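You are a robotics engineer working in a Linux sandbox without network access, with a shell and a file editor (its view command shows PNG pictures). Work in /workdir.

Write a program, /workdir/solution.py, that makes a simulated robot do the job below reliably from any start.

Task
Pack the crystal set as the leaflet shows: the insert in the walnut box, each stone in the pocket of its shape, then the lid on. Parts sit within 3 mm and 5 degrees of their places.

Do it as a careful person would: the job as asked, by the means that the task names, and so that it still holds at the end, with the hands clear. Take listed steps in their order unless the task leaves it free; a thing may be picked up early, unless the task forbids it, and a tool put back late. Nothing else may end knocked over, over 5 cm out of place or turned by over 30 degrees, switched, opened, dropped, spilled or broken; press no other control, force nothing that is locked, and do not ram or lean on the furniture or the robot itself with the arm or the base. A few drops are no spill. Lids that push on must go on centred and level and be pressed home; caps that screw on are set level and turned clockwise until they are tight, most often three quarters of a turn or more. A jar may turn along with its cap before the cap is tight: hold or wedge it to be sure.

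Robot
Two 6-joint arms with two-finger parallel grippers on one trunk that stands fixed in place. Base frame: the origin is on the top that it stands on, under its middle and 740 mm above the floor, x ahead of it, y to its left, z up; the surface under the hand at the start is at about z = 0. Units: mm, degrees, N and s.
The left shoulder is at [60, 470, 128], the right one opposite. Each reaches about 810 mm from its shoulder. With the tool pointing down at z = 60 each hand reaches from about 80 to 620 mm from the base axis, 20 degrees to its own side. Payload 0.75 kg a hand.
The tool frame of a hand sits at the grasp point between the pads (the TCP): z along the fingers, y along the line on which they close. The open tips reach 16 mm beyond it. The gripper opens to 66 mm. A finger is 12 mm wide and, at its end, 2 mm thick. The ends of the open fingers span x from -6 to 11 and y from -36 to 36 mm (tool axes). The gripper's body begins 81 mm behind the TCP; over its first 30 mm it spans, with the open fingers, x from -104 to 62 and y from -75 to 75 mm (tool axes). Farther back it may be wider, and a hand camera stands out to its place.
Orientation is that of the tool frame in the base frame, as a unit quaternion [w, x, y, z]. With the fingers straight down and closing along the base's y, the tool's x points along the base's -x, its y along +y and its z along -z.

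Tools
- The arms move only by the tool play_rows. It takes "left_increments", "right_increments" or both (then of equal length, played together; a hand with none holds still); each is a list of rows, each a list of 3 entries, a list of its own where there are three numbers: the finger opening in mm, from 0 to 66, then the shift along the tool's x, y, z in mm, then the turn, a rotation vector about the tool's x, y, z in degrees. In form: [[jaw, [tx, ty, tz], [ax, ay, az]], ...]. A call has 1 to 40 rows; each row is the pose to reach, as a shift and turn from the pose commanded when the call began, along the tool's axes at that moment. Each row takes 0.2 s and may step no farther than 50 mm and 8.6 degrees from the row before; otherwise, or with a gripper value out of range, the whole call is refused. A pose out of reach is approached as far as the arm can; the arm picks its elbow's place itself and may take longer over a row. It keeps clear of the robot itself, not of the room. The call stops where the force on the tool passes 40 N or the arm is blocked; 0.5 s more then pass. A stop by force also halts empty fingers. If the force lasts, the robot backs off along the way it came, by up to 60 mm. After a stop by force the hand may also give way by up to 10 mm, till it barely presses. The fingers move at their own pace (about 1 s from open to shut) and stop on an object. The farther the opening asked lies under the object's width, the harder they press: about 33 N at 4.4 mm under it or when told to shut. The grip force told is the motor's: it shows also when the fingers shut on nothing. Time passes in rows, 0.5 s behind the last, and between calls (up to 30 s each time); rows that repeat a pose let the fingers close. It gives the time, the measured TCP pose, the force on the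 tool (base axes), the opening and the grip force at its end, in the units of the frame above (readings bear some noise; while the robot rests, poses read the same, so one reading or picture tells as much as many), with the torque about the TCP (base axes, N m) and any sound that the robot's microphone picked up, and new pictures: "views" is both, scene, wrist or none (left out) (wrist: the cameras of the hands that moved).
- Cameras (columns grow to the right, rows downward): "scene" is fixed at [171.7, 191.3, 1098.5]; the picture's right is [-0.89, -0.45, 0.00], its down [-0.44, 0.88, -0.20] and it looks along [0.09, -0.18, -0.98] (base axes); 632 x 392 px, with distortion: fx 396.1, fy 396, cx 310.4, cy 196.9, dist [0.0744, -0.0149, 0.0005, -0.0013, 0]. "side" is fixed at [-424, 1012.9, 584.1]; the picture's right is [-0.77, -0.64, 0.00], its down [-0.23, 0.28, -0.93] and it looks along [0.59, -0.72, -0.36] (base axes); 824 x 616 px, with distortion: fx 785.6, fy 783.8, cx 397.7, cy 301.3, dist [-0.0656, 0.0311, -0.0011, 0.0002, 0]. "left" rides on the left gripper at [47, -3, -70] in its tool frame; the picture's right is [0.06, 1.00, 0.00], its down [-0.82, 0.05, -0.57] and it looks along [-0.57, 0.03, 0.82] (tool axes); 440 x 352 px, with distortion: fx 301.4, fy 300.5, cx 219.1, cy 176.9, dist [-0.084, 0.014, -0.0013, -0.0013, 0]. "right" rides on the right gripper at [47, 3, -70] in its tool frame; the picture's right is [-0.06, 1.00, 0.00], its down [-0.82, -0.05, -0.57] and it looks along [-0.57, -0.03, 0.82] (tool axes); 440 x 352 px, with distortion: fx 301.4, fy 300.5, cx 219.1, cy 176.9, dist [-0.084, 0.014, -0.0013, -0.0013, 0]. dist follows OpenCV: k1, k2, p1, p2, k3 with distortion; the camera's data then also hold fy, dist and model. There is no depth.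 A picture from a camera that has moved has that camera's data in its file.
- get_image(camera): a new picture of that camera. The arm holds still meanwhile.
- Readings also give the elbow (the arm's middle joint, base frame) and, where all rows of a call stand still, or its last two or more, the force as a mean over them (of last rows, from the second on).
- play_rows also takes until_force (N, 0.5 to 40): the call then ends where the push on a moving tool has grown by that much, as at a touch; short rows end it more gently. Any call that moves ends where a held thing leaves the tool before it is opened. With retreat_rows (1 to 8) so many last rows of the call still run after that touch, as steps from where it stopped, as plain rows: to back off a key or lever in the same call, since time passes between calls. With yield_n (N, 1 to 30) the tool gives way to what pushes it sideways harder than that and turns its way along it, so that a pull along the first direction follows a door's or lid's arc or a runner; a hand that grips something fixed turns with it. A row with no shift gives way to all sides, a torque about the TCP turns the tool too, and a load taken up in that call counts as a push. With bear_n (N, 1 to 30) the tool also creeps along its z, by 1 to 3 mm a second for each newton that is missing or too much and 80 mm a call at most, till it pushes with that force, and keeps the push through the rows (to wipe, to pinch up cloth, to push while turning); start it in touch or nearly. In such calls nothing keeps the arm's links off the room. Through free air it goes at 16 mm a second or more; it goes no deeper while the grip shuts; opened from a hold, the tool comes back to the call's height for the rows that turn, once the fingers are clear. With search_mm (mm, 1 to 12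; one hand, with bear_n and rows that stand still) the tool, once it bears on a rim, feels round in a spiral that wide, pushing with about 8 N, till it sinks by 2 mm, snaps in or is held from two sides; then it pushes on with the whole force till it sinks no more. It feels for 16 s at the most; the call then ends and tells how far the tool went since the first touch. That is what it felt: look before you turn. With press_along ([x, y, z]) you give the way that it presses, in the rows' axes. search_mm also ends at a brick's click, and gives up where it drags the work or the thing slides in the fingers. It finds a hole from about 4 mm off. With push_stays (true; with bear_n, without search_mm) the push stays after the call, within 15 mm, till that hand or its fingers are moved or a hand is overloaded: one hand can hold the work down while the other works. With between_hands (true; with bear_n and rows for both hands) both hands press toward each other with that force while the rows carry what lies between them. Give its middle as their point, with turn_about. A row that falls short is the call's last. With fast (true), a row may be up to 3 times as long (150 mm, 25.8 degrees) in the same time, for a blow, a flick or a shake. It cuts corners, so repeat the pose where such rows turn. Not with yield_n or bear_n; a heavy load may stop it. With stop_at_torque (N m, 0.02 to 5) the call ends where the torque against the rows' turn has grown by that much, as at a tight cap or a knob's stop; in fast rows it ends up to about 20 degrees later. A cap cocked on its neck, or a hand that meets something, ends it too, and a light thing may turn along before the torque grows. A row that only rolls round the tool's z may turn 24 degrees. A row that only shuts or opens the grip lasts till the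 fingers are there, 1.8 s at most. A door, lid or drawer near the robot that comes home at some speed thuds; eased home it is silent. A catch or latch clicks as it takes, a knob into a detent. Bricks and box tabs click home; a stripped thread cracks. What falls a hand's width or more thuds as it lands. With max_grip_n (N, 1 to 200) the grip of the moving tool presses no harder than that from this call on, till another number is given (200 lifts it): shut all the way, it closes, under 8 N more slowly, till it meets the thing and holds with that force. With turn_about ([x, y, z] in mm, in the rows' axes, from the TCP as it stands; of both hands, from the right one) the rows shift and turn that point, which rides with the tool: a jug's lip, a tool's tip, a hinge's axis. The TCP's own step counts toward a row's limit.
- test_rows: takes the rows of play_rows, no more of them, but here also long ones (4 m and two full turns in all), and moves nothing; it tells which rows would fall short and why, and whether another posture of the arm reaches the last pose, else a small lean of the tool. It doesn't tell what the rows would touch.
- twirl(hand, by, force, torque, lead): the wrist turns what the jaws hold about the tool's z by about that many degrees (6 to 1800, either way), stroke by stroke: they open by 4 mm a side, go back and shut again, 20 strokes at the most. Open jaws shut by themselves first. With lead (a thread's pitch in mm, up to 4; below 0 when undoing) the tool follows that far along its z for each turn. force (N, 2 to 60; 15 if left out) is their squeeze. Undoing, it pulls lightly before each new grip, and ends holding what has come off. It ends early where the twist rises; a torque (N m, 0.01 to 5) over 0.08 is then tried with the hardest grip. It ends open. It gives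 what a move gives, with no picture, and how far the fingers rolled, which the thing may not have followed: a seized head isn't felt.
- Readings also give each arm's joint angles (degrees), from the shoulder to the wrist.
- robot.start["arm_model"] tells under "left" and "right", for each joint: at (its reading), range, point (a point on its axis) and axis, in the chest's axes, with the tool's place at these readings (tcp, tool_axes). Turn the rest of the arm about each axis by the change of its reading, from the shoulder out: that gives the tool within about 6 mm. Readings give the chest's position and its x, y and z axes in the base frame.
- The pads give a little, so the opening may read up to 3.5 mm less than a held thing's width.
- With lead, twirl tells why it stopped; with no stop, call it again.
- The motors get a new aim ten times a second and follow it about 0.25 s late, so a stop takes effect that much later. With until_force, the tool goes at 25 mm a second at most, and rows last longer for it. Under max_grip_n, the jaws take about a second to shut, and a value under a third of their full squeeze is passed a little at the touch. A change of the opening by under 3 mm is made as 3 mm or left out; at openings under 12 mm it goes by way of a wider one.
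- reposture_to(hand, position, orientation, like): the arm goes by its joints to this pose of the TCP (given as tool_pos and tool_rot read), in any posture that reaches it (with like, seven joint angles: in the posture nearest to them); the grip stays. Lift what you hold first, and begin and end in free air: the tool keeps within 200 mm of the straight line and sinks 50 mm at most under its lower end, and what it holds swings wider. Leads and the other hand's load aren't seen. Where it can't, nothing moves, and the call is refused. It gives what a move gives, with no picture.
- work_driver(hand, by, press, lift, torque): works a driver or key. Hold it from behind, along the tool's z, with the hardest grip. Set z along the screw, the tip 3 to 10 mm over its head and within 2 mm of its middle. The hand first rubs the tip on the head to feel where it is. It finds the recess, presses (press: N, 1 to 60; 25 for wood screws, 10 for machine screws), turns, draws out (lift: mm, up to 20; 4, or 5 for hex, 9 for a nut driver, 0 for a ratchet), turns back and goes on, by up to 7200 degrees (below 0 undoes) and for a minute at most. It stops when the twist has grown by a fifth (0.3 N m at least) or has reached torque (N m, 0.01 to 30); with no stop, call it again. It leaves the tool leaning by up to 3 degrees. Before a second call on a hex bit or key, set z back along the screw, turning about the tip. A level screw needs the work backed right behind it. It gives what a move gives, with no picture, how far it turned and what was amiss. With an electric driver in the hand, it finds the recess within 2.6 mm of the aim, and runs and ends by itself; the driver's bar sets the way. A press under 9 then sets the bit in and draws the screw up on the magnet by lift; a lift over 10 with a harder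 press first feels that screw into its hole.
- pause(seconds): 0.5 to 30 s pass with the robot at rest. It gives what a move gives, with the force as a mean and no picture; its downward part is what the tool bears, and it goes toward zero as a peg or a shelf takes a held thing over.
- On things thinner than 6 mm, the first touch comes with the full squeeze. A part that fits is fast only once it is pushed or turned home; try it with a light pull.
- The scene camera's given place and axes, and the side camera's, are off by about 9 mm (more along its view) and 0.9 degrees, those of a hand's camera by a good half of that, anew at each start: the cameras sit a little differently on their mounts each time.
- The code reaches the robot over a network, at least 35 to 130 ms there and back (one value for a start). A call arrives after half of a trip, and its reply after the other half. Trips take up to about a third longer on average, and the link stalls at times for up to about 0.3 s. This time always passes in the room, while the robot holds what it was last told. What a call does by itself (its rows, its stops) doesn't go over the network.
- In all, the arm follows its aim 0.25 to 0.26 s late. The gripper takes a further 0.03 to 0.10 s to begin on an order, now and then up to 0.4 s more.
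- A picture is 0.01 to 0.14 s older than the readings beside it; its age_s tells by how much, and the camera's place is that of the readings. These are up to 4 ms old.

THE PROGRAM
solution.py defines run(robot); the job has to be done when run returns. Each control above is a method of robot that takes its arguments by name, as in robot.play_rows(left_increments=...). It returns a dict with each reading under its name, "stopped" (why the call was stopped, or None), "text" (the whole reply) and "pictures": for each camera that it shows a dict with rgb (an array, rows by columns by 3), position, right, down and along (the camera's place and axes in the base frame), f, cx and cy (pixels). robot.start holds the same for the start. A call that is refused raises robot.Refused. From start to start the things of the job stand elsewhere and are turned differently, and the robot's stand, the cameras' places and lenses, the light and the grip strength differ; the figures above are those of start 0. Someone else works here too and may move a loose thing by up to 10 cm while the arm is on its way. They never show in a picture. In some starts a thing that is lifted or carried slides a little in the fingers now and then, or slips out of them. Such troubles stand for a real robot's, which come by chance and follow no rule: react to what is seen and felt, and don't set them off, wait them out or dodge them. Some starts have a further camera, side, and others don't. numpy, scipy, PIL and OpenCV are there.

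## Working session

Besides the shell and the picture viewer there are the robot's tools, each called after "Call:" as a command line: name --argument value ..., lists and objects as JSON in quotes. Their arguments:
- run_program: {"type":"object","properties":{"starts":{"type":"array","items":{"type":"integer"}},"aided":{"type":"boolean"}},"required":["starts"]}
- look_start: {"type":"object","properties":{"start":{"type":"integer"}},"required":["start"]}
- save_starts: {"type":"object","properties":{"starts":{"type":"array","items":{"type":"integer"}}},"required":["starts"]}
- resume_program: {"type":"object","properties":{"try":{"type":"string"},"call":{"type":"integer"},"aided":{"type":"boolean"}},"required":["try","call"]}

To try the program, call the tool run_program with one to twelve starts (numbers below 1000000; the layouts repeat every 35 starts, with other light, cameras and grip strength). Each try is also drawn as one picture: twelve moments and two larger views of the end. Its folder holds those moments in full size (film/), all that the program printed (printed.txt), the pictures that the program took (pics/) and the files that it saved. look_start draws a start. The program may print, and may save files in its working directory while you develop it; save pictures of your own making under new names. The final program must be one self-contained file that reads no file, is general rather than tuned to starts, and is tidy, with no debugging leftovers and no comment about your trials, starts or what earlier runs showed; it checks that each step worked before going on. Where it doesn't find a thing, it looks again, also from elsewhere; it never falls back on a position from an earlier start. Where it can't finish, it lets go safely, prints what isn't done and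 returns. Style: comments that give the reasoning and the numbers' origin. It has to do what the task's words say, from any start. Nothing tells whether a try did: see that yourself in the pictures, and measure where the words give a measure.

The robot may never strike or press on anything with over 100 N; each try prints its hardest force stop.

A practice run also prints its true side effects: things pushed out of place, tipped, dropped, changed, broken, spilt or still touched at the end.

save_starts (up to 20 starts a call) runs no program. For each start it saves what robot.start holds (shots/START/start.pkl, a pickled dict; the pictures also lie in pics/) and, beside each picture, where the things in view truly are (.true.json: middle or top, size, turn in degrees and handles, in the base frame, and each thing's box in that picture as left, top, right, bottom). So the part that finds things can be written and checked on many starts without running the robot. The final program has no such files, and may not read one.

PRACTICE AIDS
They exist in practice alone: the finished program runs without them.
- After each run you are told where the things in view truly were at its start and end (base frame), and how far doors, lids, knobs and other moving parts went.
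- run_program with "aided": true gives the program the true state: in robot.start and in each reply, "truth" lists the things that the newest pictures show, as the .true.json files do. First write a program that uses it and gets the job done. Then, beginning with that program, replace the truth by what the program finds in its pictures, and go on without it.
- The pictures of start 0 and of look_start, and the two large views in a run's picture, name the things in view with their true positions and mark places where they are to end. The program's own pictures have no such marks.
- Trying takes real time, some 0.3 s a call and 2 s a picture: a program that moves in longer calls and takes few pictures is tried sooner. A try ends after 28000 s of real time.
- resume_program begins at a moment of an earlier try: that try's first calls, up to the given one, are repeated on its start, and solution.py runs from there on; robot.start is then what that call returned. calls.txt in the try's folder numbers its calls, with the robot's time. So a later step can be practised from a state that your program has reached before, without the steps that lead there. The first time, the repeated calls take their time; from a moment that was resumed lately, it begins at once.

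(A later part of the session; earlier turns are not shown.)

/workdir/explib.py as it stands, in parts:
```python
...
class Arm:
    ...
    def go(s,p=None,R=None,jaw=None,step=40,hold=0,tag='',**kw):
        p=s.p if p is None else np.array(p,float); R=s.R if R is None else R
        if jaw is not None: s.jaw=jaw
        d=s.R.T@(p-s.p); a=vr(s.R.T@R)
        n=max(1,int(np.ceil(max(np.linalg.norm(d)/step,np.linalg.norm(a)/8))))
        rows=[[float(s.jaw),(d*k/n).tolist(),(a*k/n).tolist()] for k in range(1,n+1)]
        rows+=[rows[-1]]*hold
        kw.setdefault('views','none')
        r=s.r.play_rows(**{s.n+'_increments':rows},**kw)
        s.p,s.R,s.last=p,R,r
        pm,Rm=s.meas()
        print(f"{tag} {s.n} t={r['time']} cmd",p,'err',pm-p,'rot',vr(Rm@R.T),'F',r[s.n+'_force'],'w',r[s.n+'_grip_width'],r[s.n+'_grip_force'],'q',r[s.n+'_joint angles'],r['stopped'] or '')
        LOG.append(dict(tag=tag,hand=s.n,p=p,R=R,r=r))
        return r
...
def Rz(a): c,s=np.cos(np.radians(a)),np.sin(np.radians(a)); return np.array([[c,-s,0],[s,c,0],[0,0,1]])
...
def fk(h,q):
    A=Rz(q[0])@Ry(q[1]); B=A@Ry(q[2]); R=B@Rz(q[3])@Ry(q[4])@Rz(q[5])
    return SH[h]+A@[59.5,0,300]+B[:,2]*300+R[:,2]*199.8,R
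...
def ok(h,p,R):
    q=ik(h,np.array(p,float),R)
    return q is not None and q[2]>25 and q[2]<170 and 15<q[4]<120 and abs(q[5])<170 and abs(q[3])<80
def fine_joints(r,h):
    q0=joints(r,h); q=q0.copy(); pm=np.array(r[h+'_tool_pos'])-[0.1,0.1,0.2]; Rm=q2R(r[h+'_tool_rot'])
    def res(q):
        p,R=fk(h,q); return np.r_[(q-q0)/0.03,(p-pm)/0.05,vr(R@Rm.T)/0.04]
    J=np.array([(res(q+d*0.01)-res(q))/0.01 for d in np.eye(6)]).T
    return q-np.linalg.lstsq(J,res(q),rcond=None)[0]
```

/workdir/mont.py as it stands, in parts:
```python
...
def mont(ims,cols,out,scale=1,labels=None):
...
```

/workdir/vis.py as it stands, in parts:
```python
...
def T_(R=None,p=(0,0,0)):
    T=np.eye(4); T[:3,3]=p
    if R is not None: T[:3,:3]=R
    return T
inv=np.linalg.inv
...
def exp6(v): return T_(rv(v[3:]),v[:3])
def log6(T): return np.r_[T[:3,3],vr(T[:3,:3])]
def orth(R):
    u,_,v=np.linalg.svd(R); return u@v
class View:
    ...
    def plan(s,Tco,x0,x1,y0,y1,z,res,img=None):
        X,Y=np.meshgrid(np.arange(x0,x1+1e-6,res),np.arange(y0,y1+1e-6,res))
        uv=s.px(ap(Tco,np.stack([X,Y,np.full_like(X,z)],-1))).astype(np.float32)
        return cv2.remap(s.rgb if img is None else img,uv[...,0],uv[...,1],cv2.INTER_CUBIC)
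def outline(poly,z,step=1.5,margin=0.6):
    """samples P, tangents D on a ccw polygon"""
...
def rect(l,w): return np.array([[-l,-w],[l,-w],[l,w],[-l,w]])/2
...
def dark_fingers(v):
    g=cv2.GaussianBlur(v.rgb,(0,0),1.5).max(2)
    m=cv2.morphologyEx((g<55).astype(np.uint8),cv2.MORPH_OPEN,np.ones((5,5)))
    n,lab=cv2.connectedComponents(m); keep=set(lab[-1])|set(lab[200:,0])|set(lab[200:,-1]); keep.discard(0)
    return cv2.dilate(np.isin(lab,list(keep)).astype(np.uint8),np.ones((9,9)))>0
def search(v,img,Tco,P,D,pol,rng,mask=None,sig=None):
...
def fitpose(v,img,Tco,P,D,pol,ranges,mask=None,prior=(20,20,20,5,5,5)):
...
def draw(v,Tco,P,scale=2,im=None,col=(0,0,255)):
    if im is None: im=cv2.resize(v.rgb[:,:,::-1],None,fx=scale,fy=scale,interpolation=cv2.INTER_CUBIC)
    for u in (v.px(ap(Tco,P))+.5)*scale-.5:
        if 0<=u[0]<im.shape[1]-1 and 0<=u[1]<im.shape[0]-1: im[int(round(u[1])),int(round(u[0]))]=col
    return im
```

View /workdir/tmp/a.png

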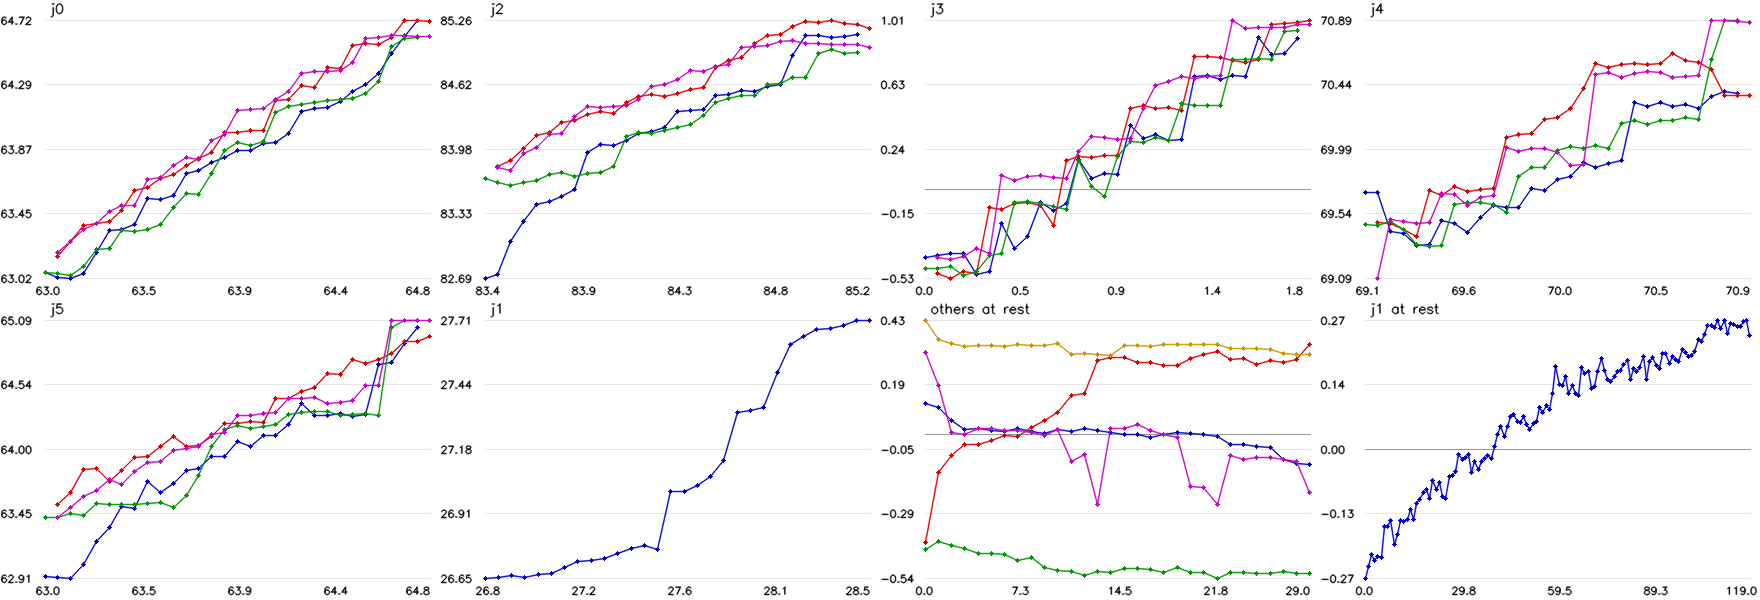

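```bash
cd /workdir; python3 - <<'EOF'
import pickle,numpy as np
from explib import *
from mont import *
L=pickle.load(open('runs/005_start25/log.pkl','rb'))
g=lambda e: e['r']['pictures'][e['hand']]['rgb'][:,:,::-1]
gam=lambda im:(255*(im/255.)**0.6).astype(np.uint8)
B=[e for e in L if e['tag']=='box']; D=[e for e in L if e['tag']=='lid']; J=[e for e in L if e['tag']=='jaw']
mont([g(B[i]) for i in (0,4,8,13,23,28,33,40)]+[g(D[i]) for i in (0,5,10,19)],4,'tmp/a.png',1.05)
mont([gam(g(J[i])) for i in (0,4,8,9,13,17)],3,'tmp/b.png',1.4)
EOF
```

```text
(no output)
```

View /workdir/tmp/a.png

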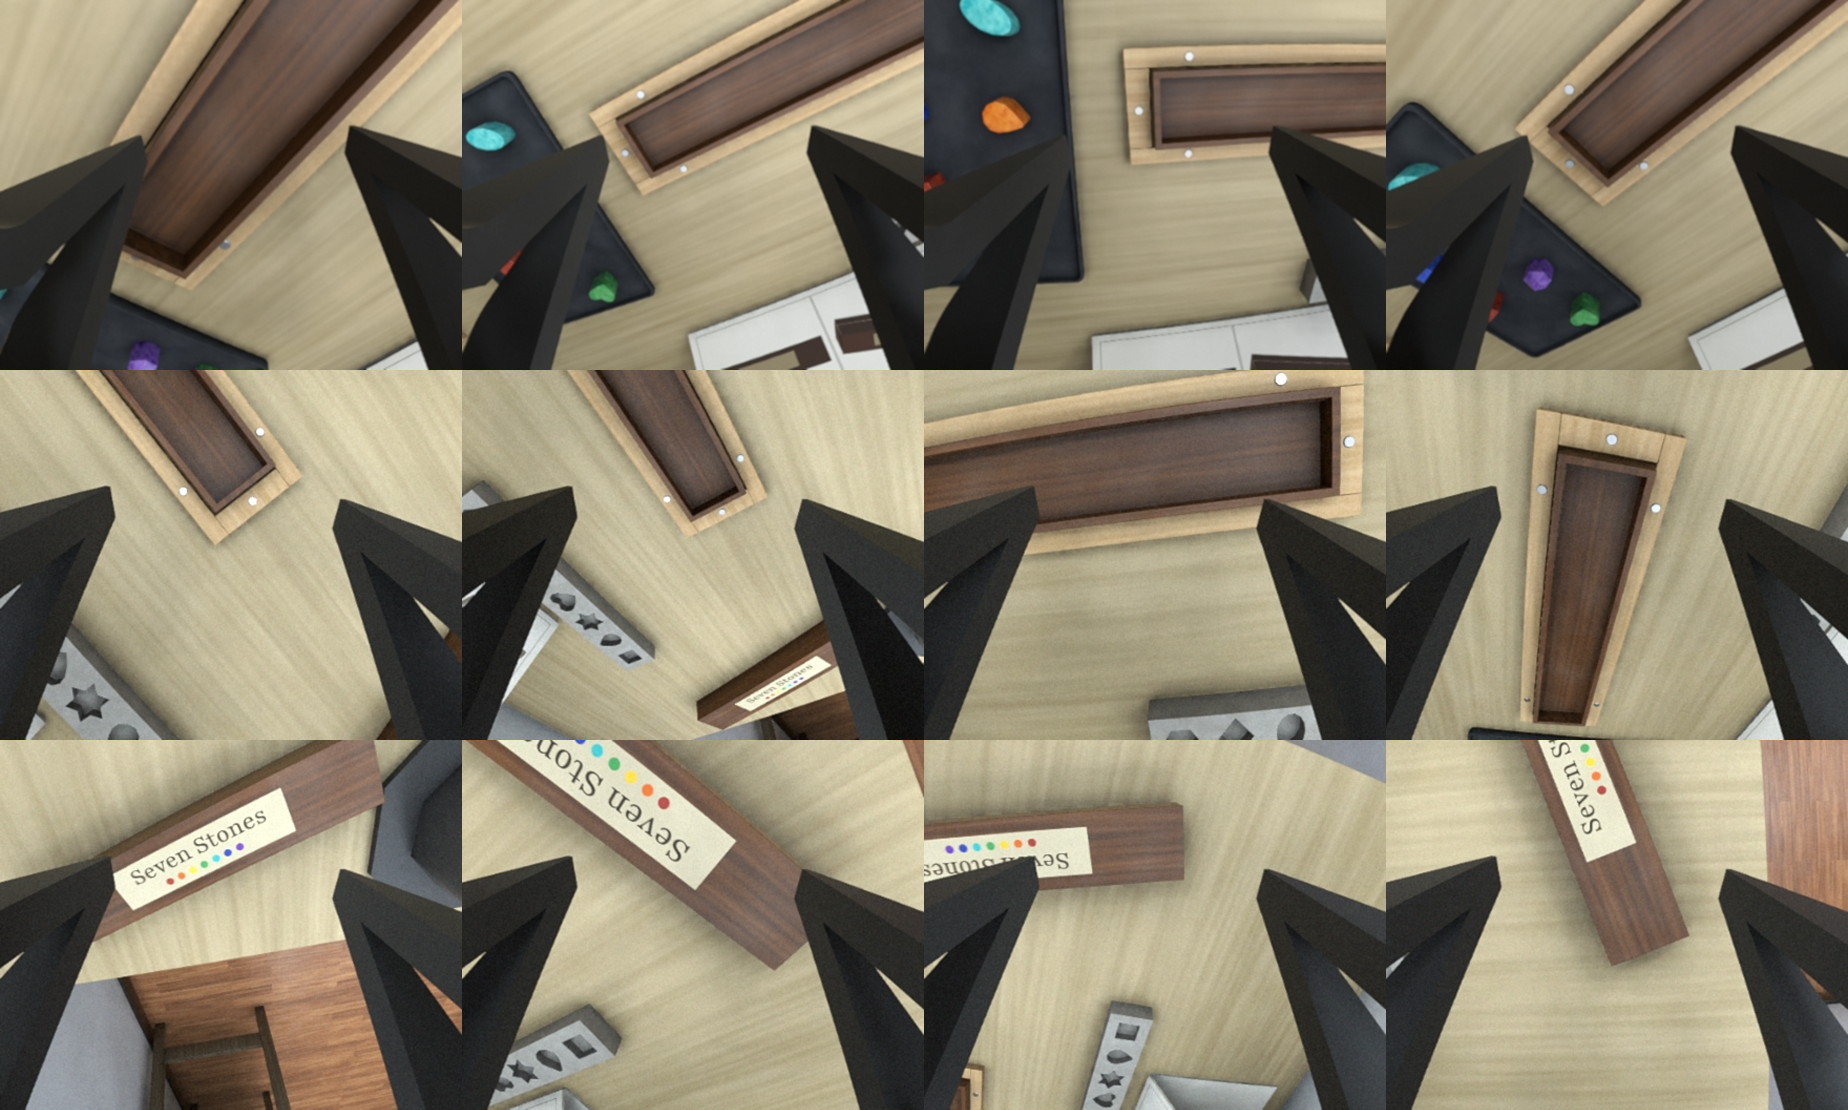

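View /workdir/tmp/b.png

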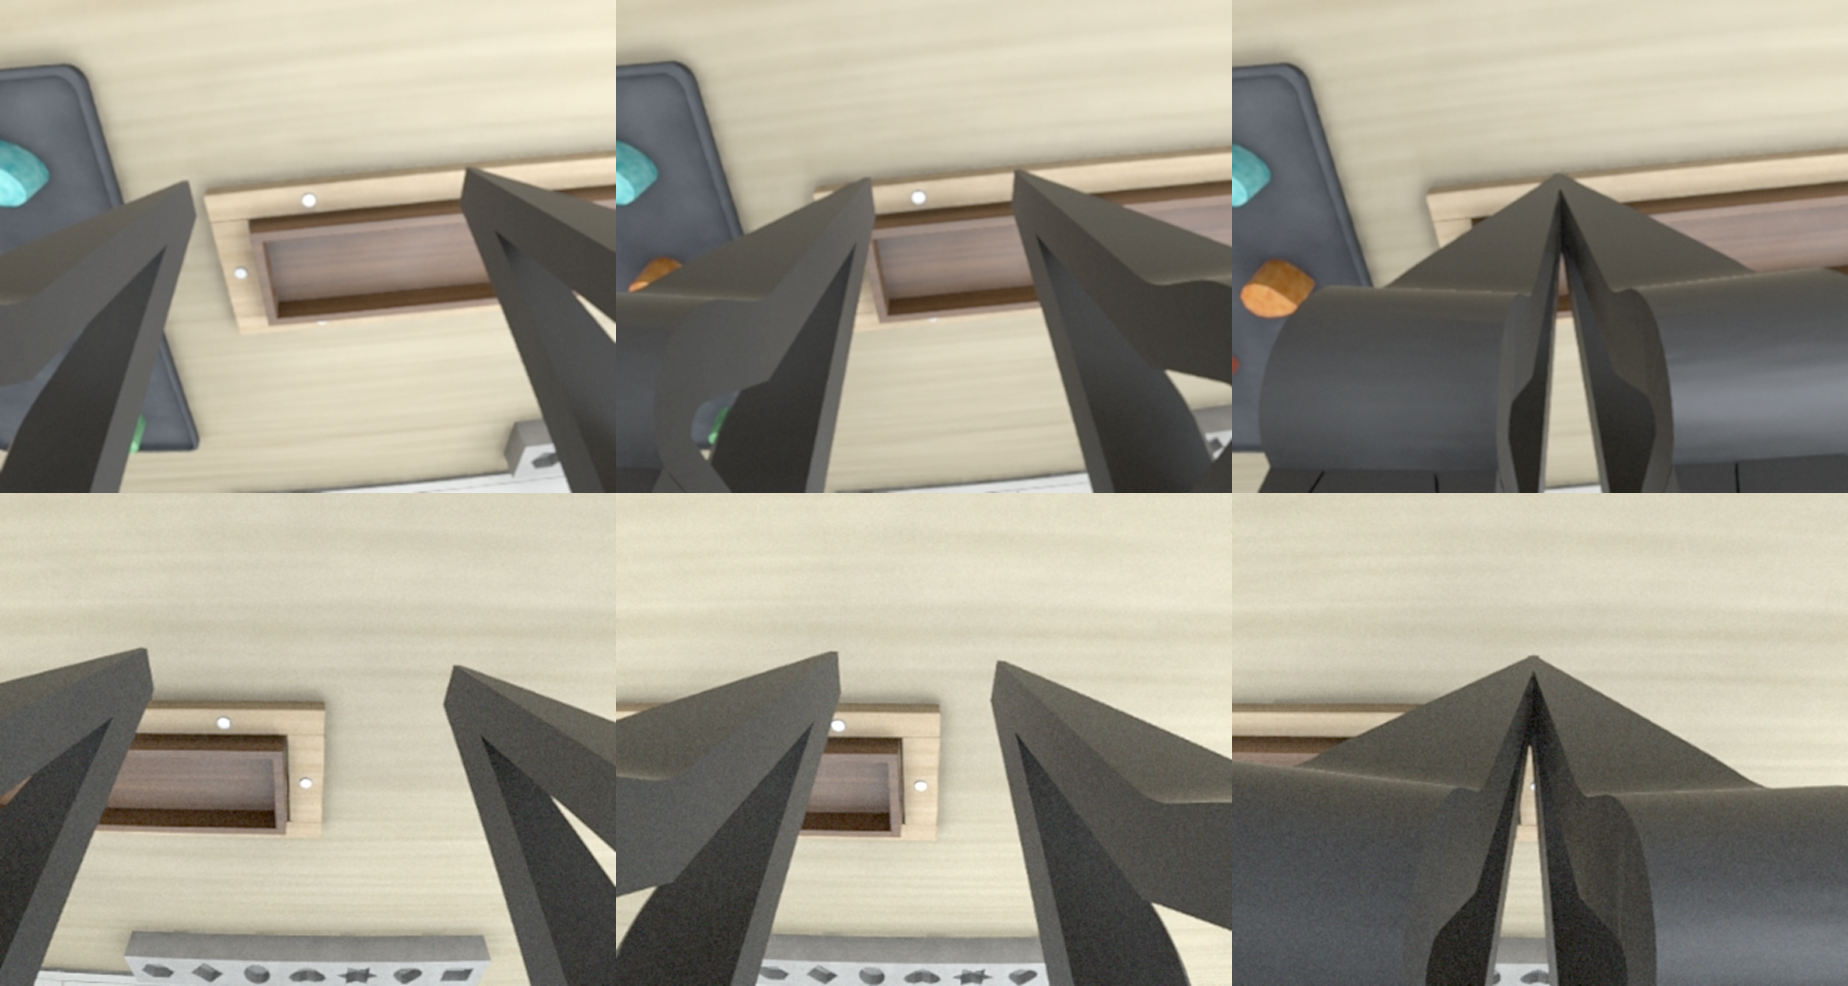

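```bash
cd /workdir; cat > off.py <<'EOF'
import pickle,numpy as np
from vis import *
from mont import *
from scipy.optimize import least_squares
def mount0(h):
    s=1 if h=='left' else -1
    al=np.array([-0.574,0.034*s,0.818]); ri=np.array([0.06*s,0.998,0]); 
    return T_(orth(np.array([ri,np.cross(al,ri),al]).T),[47,-3*s,-70])
def tool(h,q): return T_(*fk(h,q)[::-1])
def cam(h,q,x): return tool(h,q+x[:6])@mount0(h)@exp6(x[6:12])
def calib(h,obs,x0=None,floor=(.2,.2,.2,.05,.05,.05)):
    """obs: (q,Tco,H,To)"""
    Ls=[np.linalg.cholesky(inv(inv(o[2])+np.diag(floor)**2)).T for o in obs]
    sig=np.array([2]*6+[4,4,7]+[.5]*3)
    def res(x): return np.r_[np.concatenate([Lk@log6(inv(o[1])@inv(cam(h,o[0],x))@o[3]) for o,Lk in zip(obs,Ls)]),x/sig]
    r=least_squares(res,np.zeros(12) if x0 is None else x0,loss='soft_l1'); return r.x,r.cost
def load(run,tags=None):
    L=pickle.load(open(f'runs/{run}/log.pkl','rb')); out=[]
    for e in L:
        if e['r']['pictures'].get(e['hand']) and (tags is None or e['tag'] in tags):
            v=View(e['r']['pictures'][e['hand']]); v.hand=e['hand']; v.q=fine_joints(e['r'],v.hand); v.tag=e['tag']; v.jaw=e['r'][v.hand+'_grip_width']
            v.mask=dark_fingers(v); v.img=cv2.GaussianBlur(v.rgb.astype(np.float32),(0,0),.6); out.append(v)
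    return out
def fuse(V,Ts,x0,x1,y0,y1,z,res,pw=4):
    acc=0;W=0; X,Y=np.meshgrid(np.arange(x0,x1+1e-6,res),np.arange(y0,y1+1e-6,res))
    for v,T in zip(V,Ts):
        pl=v.plan(T,x0,x1,y0,y1,z,res).astype(np.float32); m=(~v.mask).astype(np.float32); m[:2]=m[-2:]=0; m[:,:2]=m[:,-2:]=0
        c=inv(T)[:3,3]; w=v.plan(T,x0,x1,y0,y1,z,res,m).clip(0,1)*(100/np.sqrt((X-c[0])**2+(Y-c[1])**2+(c[2]-z)**2))**pw
        acc=acc+pl*w[...,None];W=W+w
    return (acc/np.maximum(W,1e-9)[...,None]).clip(0,255).astype(np.uint8)[:,:,::-1].copy()
def ticks(im,x0,y0,res,step=5):
    for x in range(int(np.ceil(x0/step)*step),int(x0+res*im.shape[1]),step):
        u=int(round((x-x0)/res)); cv2.line(im,(u,0),(u,8),(0,0,255)); 
        if x%(2*step)==0: cv2.putText(im,str(x),(u-10,20),0,.4,(0,0,255))
    for y in range(int(np.ceil(y0/step)*step),int(y0+res*im.shape[0]),step):
        u=int(round((y-y0)/res)); cv2.line(im,(0,u),(8,u),(0,0,255)); 
        if y%(2*step)==0: cv2.putText(im,str(y),(10,u+4),0,.4,(0,0,255))
    return im
EOF
cat > b4.py <<'EOF'
from off import *
V=load('005_start25',['box']); To=T_(Rz(-90),[274,10,0])
tm=np.full((71,309),-1,np.float32); tm[6:-6,6:-6]=1
P,D,_=outline(rect(296,58),20,3); P2,D2,_=outline(rect(287,49),20,3)
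X={}
for h in['right','left']:
    W=[v for v in V if v.hand==h]; x=np.zeros(12)
    for it in range(3):
        obs=[]
        for v in W:
            T=inv(cam(h,v.q,x))@To
            if it==0:
                g=v.img; f=(np.clip((150-g[...,1])/30,-1,1)*~v.mask).astype(np.float32); best=None
                for a in range(-6,7):
                    T1=T@T_(Rz(a)); pl=v.plan(T1,-184,184,-65,65,18,1,f); _,mx,_,loc=cv2.minMaxLoc(cv2.matchTemplate(pl,tm,cv2.TM_CCORR))
                    if best is None or mx>best[0]: best=mx,T1@T_(None,[loc[0]-30,loc[1]-30,0])
                T=best[1]
            T,info=fitpose(v,v.img,T,np.r_[P,P2] if it else P,np.r_[D,D2] if it else D,np.zeros(len(P)+len(P2)*(it>0)),[6,4,3,2] if it==0 else [3,2,2],v.mask,prior=(10,10,10,3,3,3) if it==0 else (2,2,2,.4,.4,.4))
            obs.append((v.q,T,info['H'],To))
        x,c=calib(h,obs,x); print(h,x,c)
    X[h]=x
pickle.dump(X,open('tmp/cal005.pkl','wb'))
Ts=[inv(cam(v.hand,v.q,X[v.hand]))@To for v in V]
gam=lambda im:(255*(im/255.)**0.7).astype(np.uint8)
mont([ticks(gam(fuse(V,Ts,-175,-105,-55,55,z,.16)),-175,-55,.16) for z in (4,7,10,20)]+[ticks(gam(fuse(V,Ts,105,175,-55,55,z,.16)),105,-55,.16) for z in (4,7,10,20)],4,'tmp/a.png')
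EOF
python3 b4.py
```

```text
right [ 0.11 -0.76  0.24  1.86 -1.58  1.32 -3.04 -2.93  4.2  -0.11 -0.35 -0.08] 761.7915153688136
right [-0.01 -0.64  0.13  2.04 -1.4   1.19 -2.34 -2.8   4.57 -0.2  -0.51 -0.15] 251.54197673649824
right [-0.05 -0.61  0.08  2.09 -1.26  1.19 -1.84 -2.86  4.9  -0.29 -0.59 -0.17] 272.87294796523565
left [-0.53  0.15 -1.53  0.99  1.45  2.01  2.6   0.17  9.94 -0.16 -0.31 -0.11] 774.5451342853613
left [-0.53  0.13 -1.22  1.    1.12  2.09  2.47  0.47  8.75 -0.15 -0.31 -0.11] 249.13414266548935
left [-0.54  0.16 -1.12  0.98  1.02  2.1   2.35  0.73  8.03 -0.17 -0.31 -0.11] 218.71453021407012
```

View /workdir/tmp/a.png

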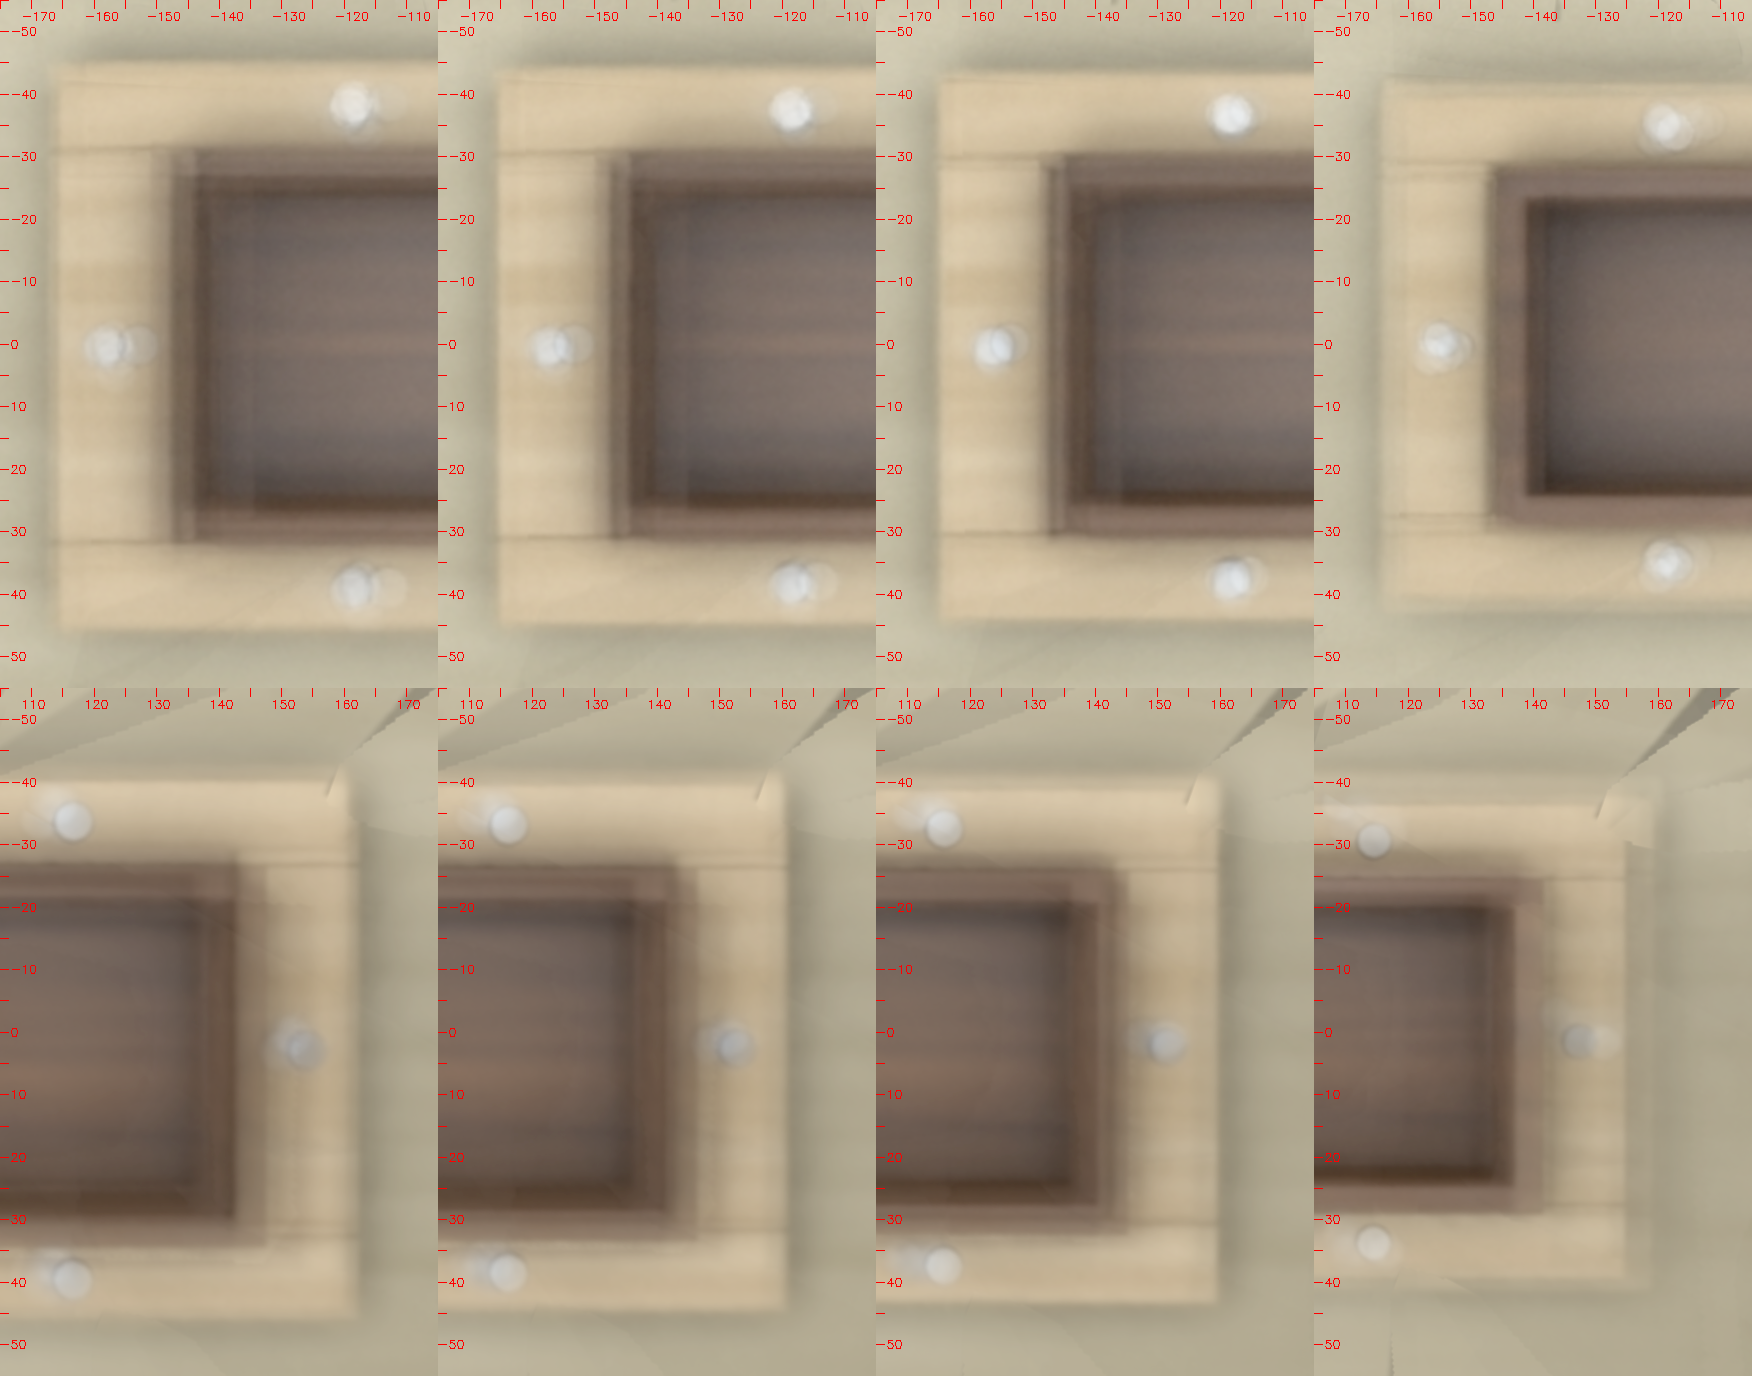

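```bash
cd /workdir; cat > b5.py <<'EOF'
from off import *
V=load('004_start16',['cal']); p,Q,poses,Hs=pickle.load(open('tmp/insert_model.pkl','rb'))
Ti=T_(Rz(92),[359,33,22]); X={}
for h in ['right','left']:
    X[h],c=calib(h,[(v.q,T,H,Ti) for v,T,H in zip(V,poses,Hs) if v.hand==h]); print(X[h],c)
pickle.dump(X,open('tmp/cal004.pkl','wb'))
To=T_(Rz(-90),[274,10,0])
Ts=[inv(cam(v.hand,v.q,X[v.hand]))@To for v in V]
gam=lambda im:(255*(im/255.)**0.6).astype(np.uint8)
mont([ticks(gam(fuse(V,Ts,-170,-110,-50,50,z,.16)),-170,-50,.16) for z in (4,7,10,13,20)]+[ticks(gam(fuse(V,Ts,110,170,-50,50,z,.16)),110,-50,.16) for z in (4,7,10,13,20)],5,'tmp/a.png')
EOF
python3 b5.py
```

```text
[ 0.46  0.14 -0.13 -1.06 -0.23 -2.93 -0.3   2.38 -9.6  -0.05  0.   -0.12] 60.12001525273693
[-0.04  0.37 -0.69  0.57  1.3  -0.42  4.4   2.5  -2.38  0.08  0.32  0.12] 111.19542424778821
```

View /workdir/tmp/a.png

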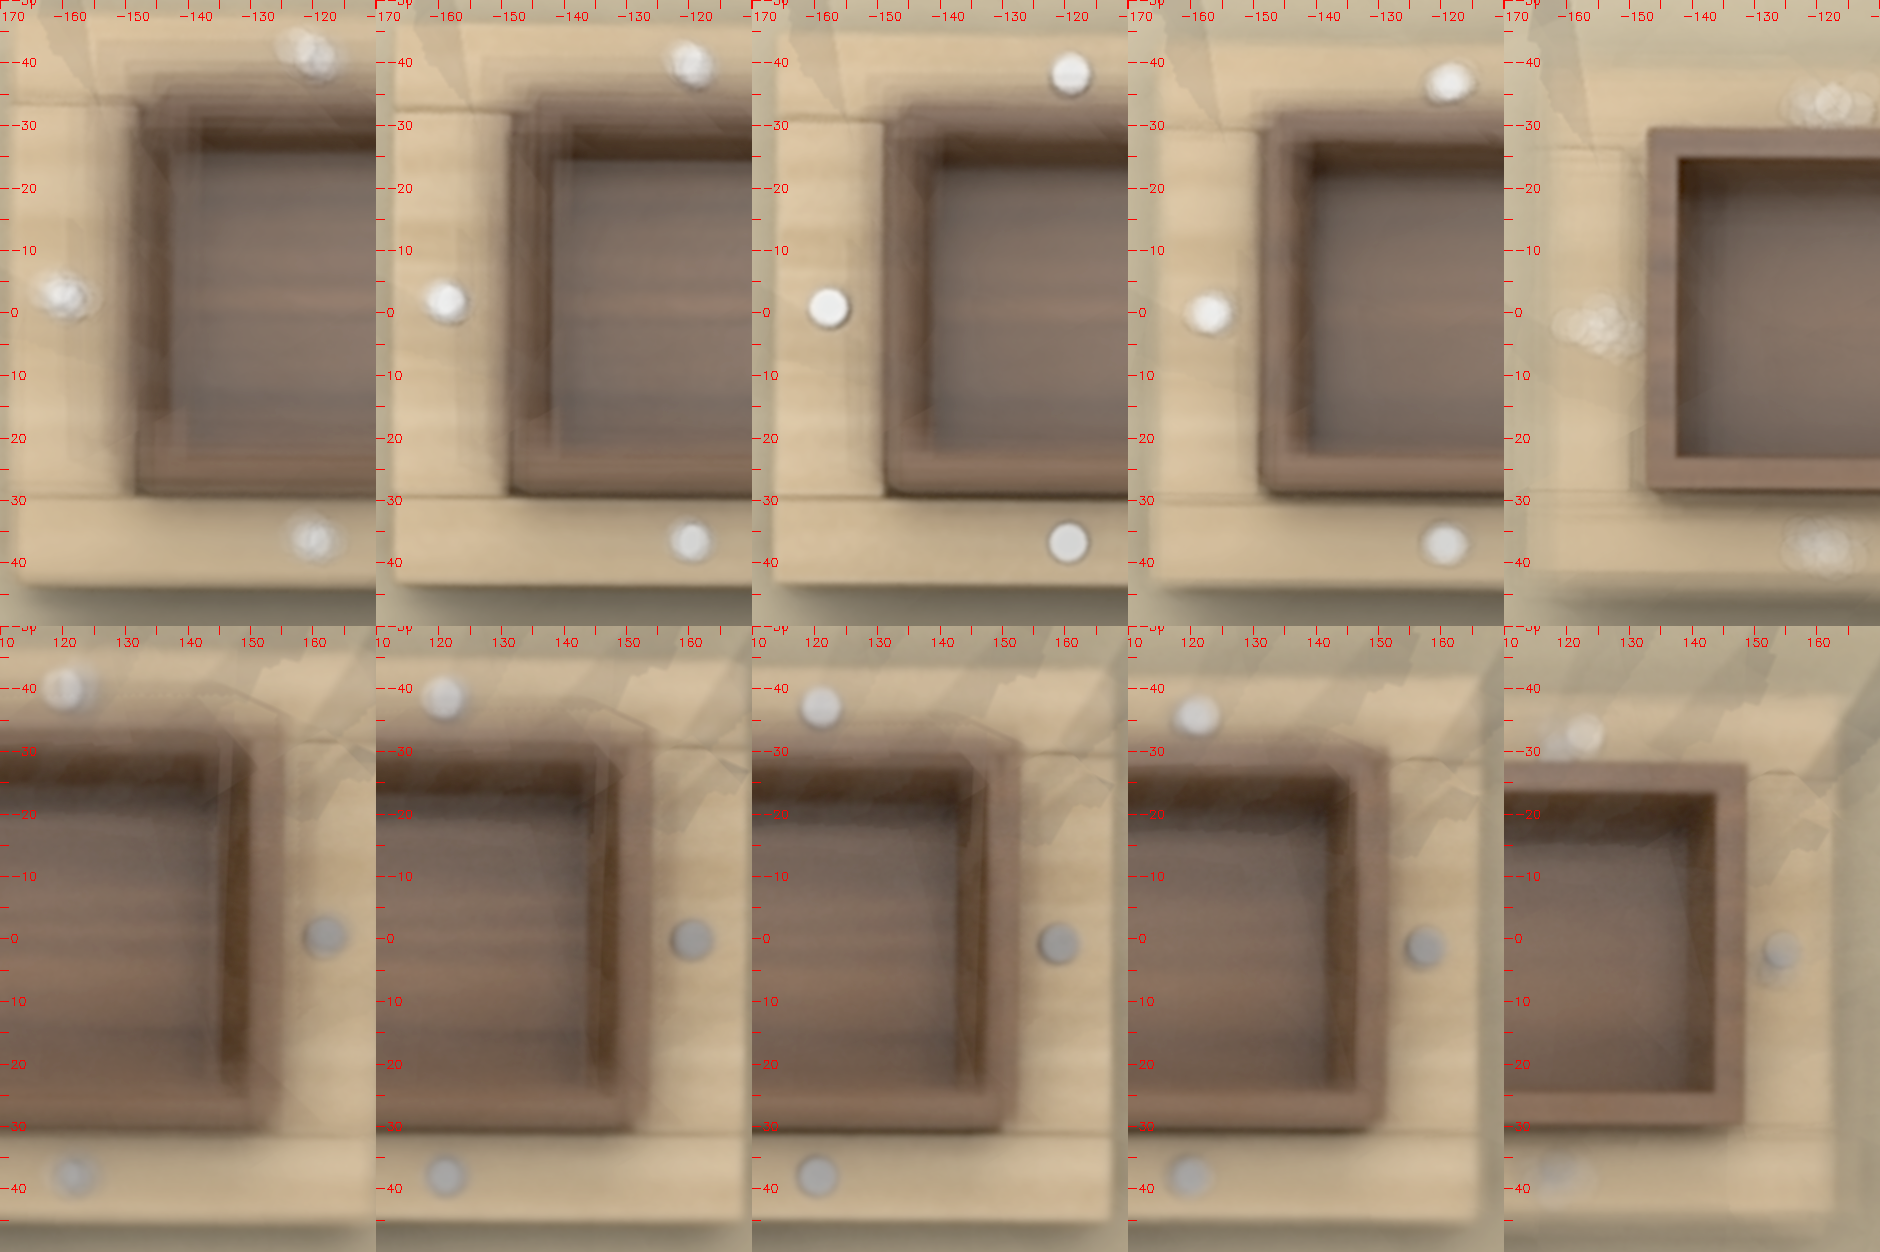

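```bash
cd /workdir
cat > vis2.py <<'EOF'
from off import *
def ring(poly,z,near,far,step=2.0,inward=False,margin=0.8):
    """rows: P(3) D(3) N(3) near far ; polarity +1: brighter on the N side"""
    poly=np.asarray(poly,float); out=[]
    for a,b in zip(poly,np.roll(poly,-1,0)):
        l=np.linalg.norm(b-a); d=(b-a)/l; N=np.array([d[1],-d[0]])*(-1 if inward else 1)
        n=max(1,int(round((l-2*margin)/step)))
        for t in margin+(np.arange(n)+.5)*(l-2*margin)/n: out.append([*(a+t*d),z,*d,0,*N,0,near,far])
    return np.array(out)
def facing(v,T,E):
    c=inv(T)[:3,3]; w=c-E[:,:3]; return (w*E[:,6:9]).sum(1)/np.linalg.norm(w,axis=1)
def select(v,T,E,graze=0.06):
    f=facing(v,T,E); pol=np.where(f>0,E[:,9],E[:,10])
    keep=~np.isnan(pol)&((E[:,9]==E[:,10])|(abs(f)>graze)|(f<0))
    u=v.px(ap(T,E[:,:3])); t=v.px(ap(T,E[:,:3]+.1*E[:,3:6]))-u; m=v.px(ap(T,E[:,:3]+.1*E[:,6:9]))-u
    return keep,pol*np.sign(-t[:,1]*m[:,0]+t[:,0]*m[:,1])
def fit2(v,T,E,ranges,prior,img=None,mask=None):
    keep,pol=select(v,T,E)
    return fitpose(v,v.img if img is None else img,T,E[keep,:3],E[keep,3:6],pol[keep],ranges,v.mask if mask is None else mask,prior)
def boxmodel(p):
    nan=np.nan
    return np.vstack([ring(rect(p[0],p[1]),20,-1,1,3),ring(rect(p[2],p[3]),20,-1,-1,3,True),ring(rect(p[4],p[5]),p[8],1,nan,3),ring(rect(p[6],p[7]),p[8],-1,-1,3)])
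def bundle(V,Ts,model,p,iters=3,prior=(1,1,1,.2,.2,.2),psig=1.,rng=3,imgf=None):
    """Ts: prior poses; returns refined params (model must keep its sample count under tiny changes)"""
    p=np.array(p,float); cur=list(Ts); W=np.diag(1/np.array(prior,float)**2)
    for it in range(iters):
        E=model(p); dP=[]
        for d in np.eye(len(p)):
            E2=model(p+d*1e-4); dP.append((E2[:,:3]-E[:,:3])*100 if len(E2)==len(E) else (E[:,:3]-model(p-d*1e-4)[:,:3])*100)
        H=np.eye(len(p))/psig**2; b=np.zeros(len(p)); infos=[]
        for k,v in enumerate(V):
            cur[k],info=fit2(v,Ts[k],E,[rng+1,rng,2,2],prior); infos.append(info); T=cur[k]
            keep,pol=select(v,T,E); u,n,off,st,ok=search(v,v.img,T,E[:,:3],E[:,3:6],np.nan_to_num(pol),rng,v.mask); ok&=keep
            if ok.sum()<10: continue
            J=jac(v,T,E[ok,:3],n[ok]); Jp=np.stack([((v.px(ap(T,E[ok,:3]+d[ok]))-u[ok])*n[ok]).sum(1)/.01 for d in dP],1)
            w=np.minimum(st[ok],15)/15/(1+(off[ok]/(1.5 if it==0 else .6))**2)**2/.5**2
            A=J.T@(J*w[:,None])+W;B=J.T@(Jp*w[:,None]);K=np.linalg.solve(A,B).T
            H+=Jp.T@(Jp*w[:,None])-K@B; b+=Jp.T@(w*off[ok])-K@(J.T@(w*off[ok])-W@log6(inv(Ts[k])@T))
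        p=p+np.linalg.solve(H,b); print(p,'med',round(np.median([i['rms'] for i in infos]),3))
    print('sd',np.sqrt(np.diag(inv(H))))
    return p,cur,infos
EOF
cat > b6.py <<'EOF'
from vis2 import *
V=load('004_start16',['cal']); X=pickle.load(open('tmp/cal004.pkl','rb'))
To=T_(Rz(-90+.3),[274,9.4,0])
Ts=[inv(cam(v.hand,v.q,X[v.hand]))@To for v in V]
p,cur,infos=bundle(V,Ts,boxmodel,[296,58,286.3,48.2,298,60.2,334,88.4,10],4,prior=(.5,.5,.3,.1,.1,.1))
E=boxmodel(p)
V=load('005_start25',['box']); X=pickle.load(open('tmp/cal005.pkl','rb')); To=T_(Rz(-90),[274,10,0])
for h in['right','left']:
    W=[v for v in V if v.hand==h]; x=X[h]
    for it in range(4):
        obs=[]
        for v in W:
            T,info=fit2(v,inv(cam(h,v.q,x))@To,E,[12,9,6,4,3,2] if it<2 else [4,3,2,2],(8,8,8,2,2,2))
            obs.append((v.q,T,info['H'],To))
        x,c=calib(h,obs,x); print(h,x,c)
    X[h]=x
    print(np.array([log6(inv(To)@cam(h,o[0],x)@o[1]@T_(None,[100*(1 if h=='right' else -1),0,20]))-[100*(1 if h=='right' else -1),0,20,0,0,0] for o in obs]).std(0))
pickle.dump(X,open('tmp/cal005.pkl','wb'))
p,cur,infos=bundle(V,[inv(cam(v.hand,v.q,X[v.hand]))@To for v in V],boxmodel,p,2,prior=(.5,.5,.3,.1,.1,.1))
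mont([draw(V[k],cur[k],E[select(V[k],cur[k],E)[0],:3]) for k in (0,8,33,40)],2,'tmp/a.png')
EOF
python3 b6.py
```

```text
[296.09  58.02 286.39  48.37 299.56  61.57 334.62  88.54   8.9 ] med 0.171
[296.05  57.87 286.38  48.39 299.55  61.64 334.64  88.58   8.85] med 0.106
[296.04  57.82 286.38  48.4  299.56  61.66 334.65  88.59   8.83] med 0.095
[296.03  57.8  286.39  48.4  299.57  61.66 334.65  88.6    8.83] med 0.093
sd [0.11 0.02 0.11 0.02 0.14 0.02 0.11 0.02 0.03]
right [-0.55 -0.75  1.1   2.44 -1.6   0.68 -4.8  -0.7  -7.6  -0.42 -0.19 -0.03] 249.91960239639934
right [-0.56 -0.85  1.27  2.44 -1.73  0.64 -4.9  -0.35 -7.7  -0.35 -0.2  -0.03] 109.47539845362098
right [-0.56 -0.85  1.27  2.44 -1.73  0.64 -4.9  -0.35 -7.7  -0.35 -0.2  -0.03] 109.87881880272218
right [-0.56 -0.85  1.27  2.44 -1.73  0.64 -4.9  -0.35 -7.7  -0.35 -0.2  -0.03] 109.82424152477435
[0.48 0.44 0.75 0.17 0.13 0.07]
left [-0.49  0.15 -0.63  1.18  0.61  2.13  2.15 -0.04  3.72 -0.29 -0.17 -0.03] 105.8416590335103
left [-0.47  0.14 -0.6   1.18  0.59  2.15  2.1  -0.18  3.57 -0.31 -0.17 -0.03] 79.57900464925534
left [-0.47  0.14 -0.6   1.18  0.59  2.15  2.1  -0.17  3.57 -0.31 -0.17 -0.03] 69.23494383066205
left [-0.47  0.14 -0.6   1.18  0.59  2.15  2.1  -0.17  3.56 -0.31 -0.17 -0.03] 69.33647665498896
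[0.33 0.32 0.31 0.16 0.13 0.1 ]
[296.2   58.23 286.34  48.39 299.69  61.46 334.61  88.51   8.96] med 0.115
[296.09  58.15 286.28  48.38 299.58  61.37 334.56  88.5    8.96] med 0.109
sd [0.14 0.02 0.14 0.02 0.16 0.03 0.14 0.03 0.04]
```

```bash
cd /workdir
cat > b7.py <<'EOF'
from vis2 import *
names=['jasper cube','carnelian drop','calcite star','aventurine heart','amazonite oval','lapis diamond','amethyst point']
tr={t['name']:t for t in pickle.load(open('runs/005_start25/log.pkl','rb'))[0]['r'].get('truth',[])}
TR=dict(zip(names,[(325,-318,-79),(270,-244,-24),(200,-310,-84),(394,-252,-129),(205,-240,-34),(262,-314,-119),(332,-249,-74)]))
if __name__=='__main__':
    V=load('005_start25',names); X=pickle.load(open('tmp/cal005.pkl','rb')); p,Q,_,_=pickle.load(open('tmp/insert_model.pkl','rb'))
    ims=[];raw=[]
    for i,n in enumerate(names):
        W=[v for v in V if v.tag==n]; To=T_(Rz(TR[n][2]),[*TR[n][:2],4])
        for v in W: v.mask[:]=False
        Ts=[inv(cam('right',v.q,X['right']))@To for v in W]
        im=ticks(fuse(W,Ts,-24,24,-24,24,21,.18,0),-24,-24,.18)
        cv2.polylines(im,[(((Q[i]-[40*(i-3),0])+24)/.18*16).astype(np.int32)],True,(255,255,255),1,cv2.LINE_AA,4); ims.append(im)
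        for k in (0,4):
            u=W[k].px(ap(Ts[k],np.array([0,0,12.]))); raw.append(cv2.resize(cv2.getRectSubPix(W[k].rgb[:,:,::-1].copy(),(110,110),tuple(u)),(267,267),interpolation=cv2.INTER_CUBIC))
    V=load('005_start25',['lid']); To=T_(Rz(-161),[324,452,0]); Ts=[inv(cam('left',v.q,X['left']))@To for v in V]
    mont(ims+raw[0::2]+raw[1::2],7,'tmp/a.png')
    a=cv2.imread('tmp/a.png'); b=ticks(fuse(V,Ts,-160,160,-36,36,34,.1715),-160,-36,.1715)
    cv2.imwrite('tmp/a.png',np.vstack([a[:,:1866],b[:,:1866]]))
EOF
python3 b7.py
```

```text
Traceback (most recent call last):
  File "/workdir/b7.py", line 12, in <module>
    im=ticks(fuse(W,Ts,-24,24,-24,24,21,.18,0),-24,-24,.18)
             ~~~~^^^^^^^^^^^^^^^^^^^^^^^^^^^^^
  File "/workdir/off.py", line 30, in fuse
    return (acc/np.maximum(W,1e-9)[...,None]).clip(0,255).astype(np.uint8)[:,:,::-1].copy()
           ~~~~~~~~~~~~~~~~~~~~~~~~~~~~~~~~~~~~~~~~~~~~~~~~~~~~~~~~~~~~~~~^^^^^^^^^^
IndexError: too many indices for array: array is 1-dimensional, but 3 were indexed
```

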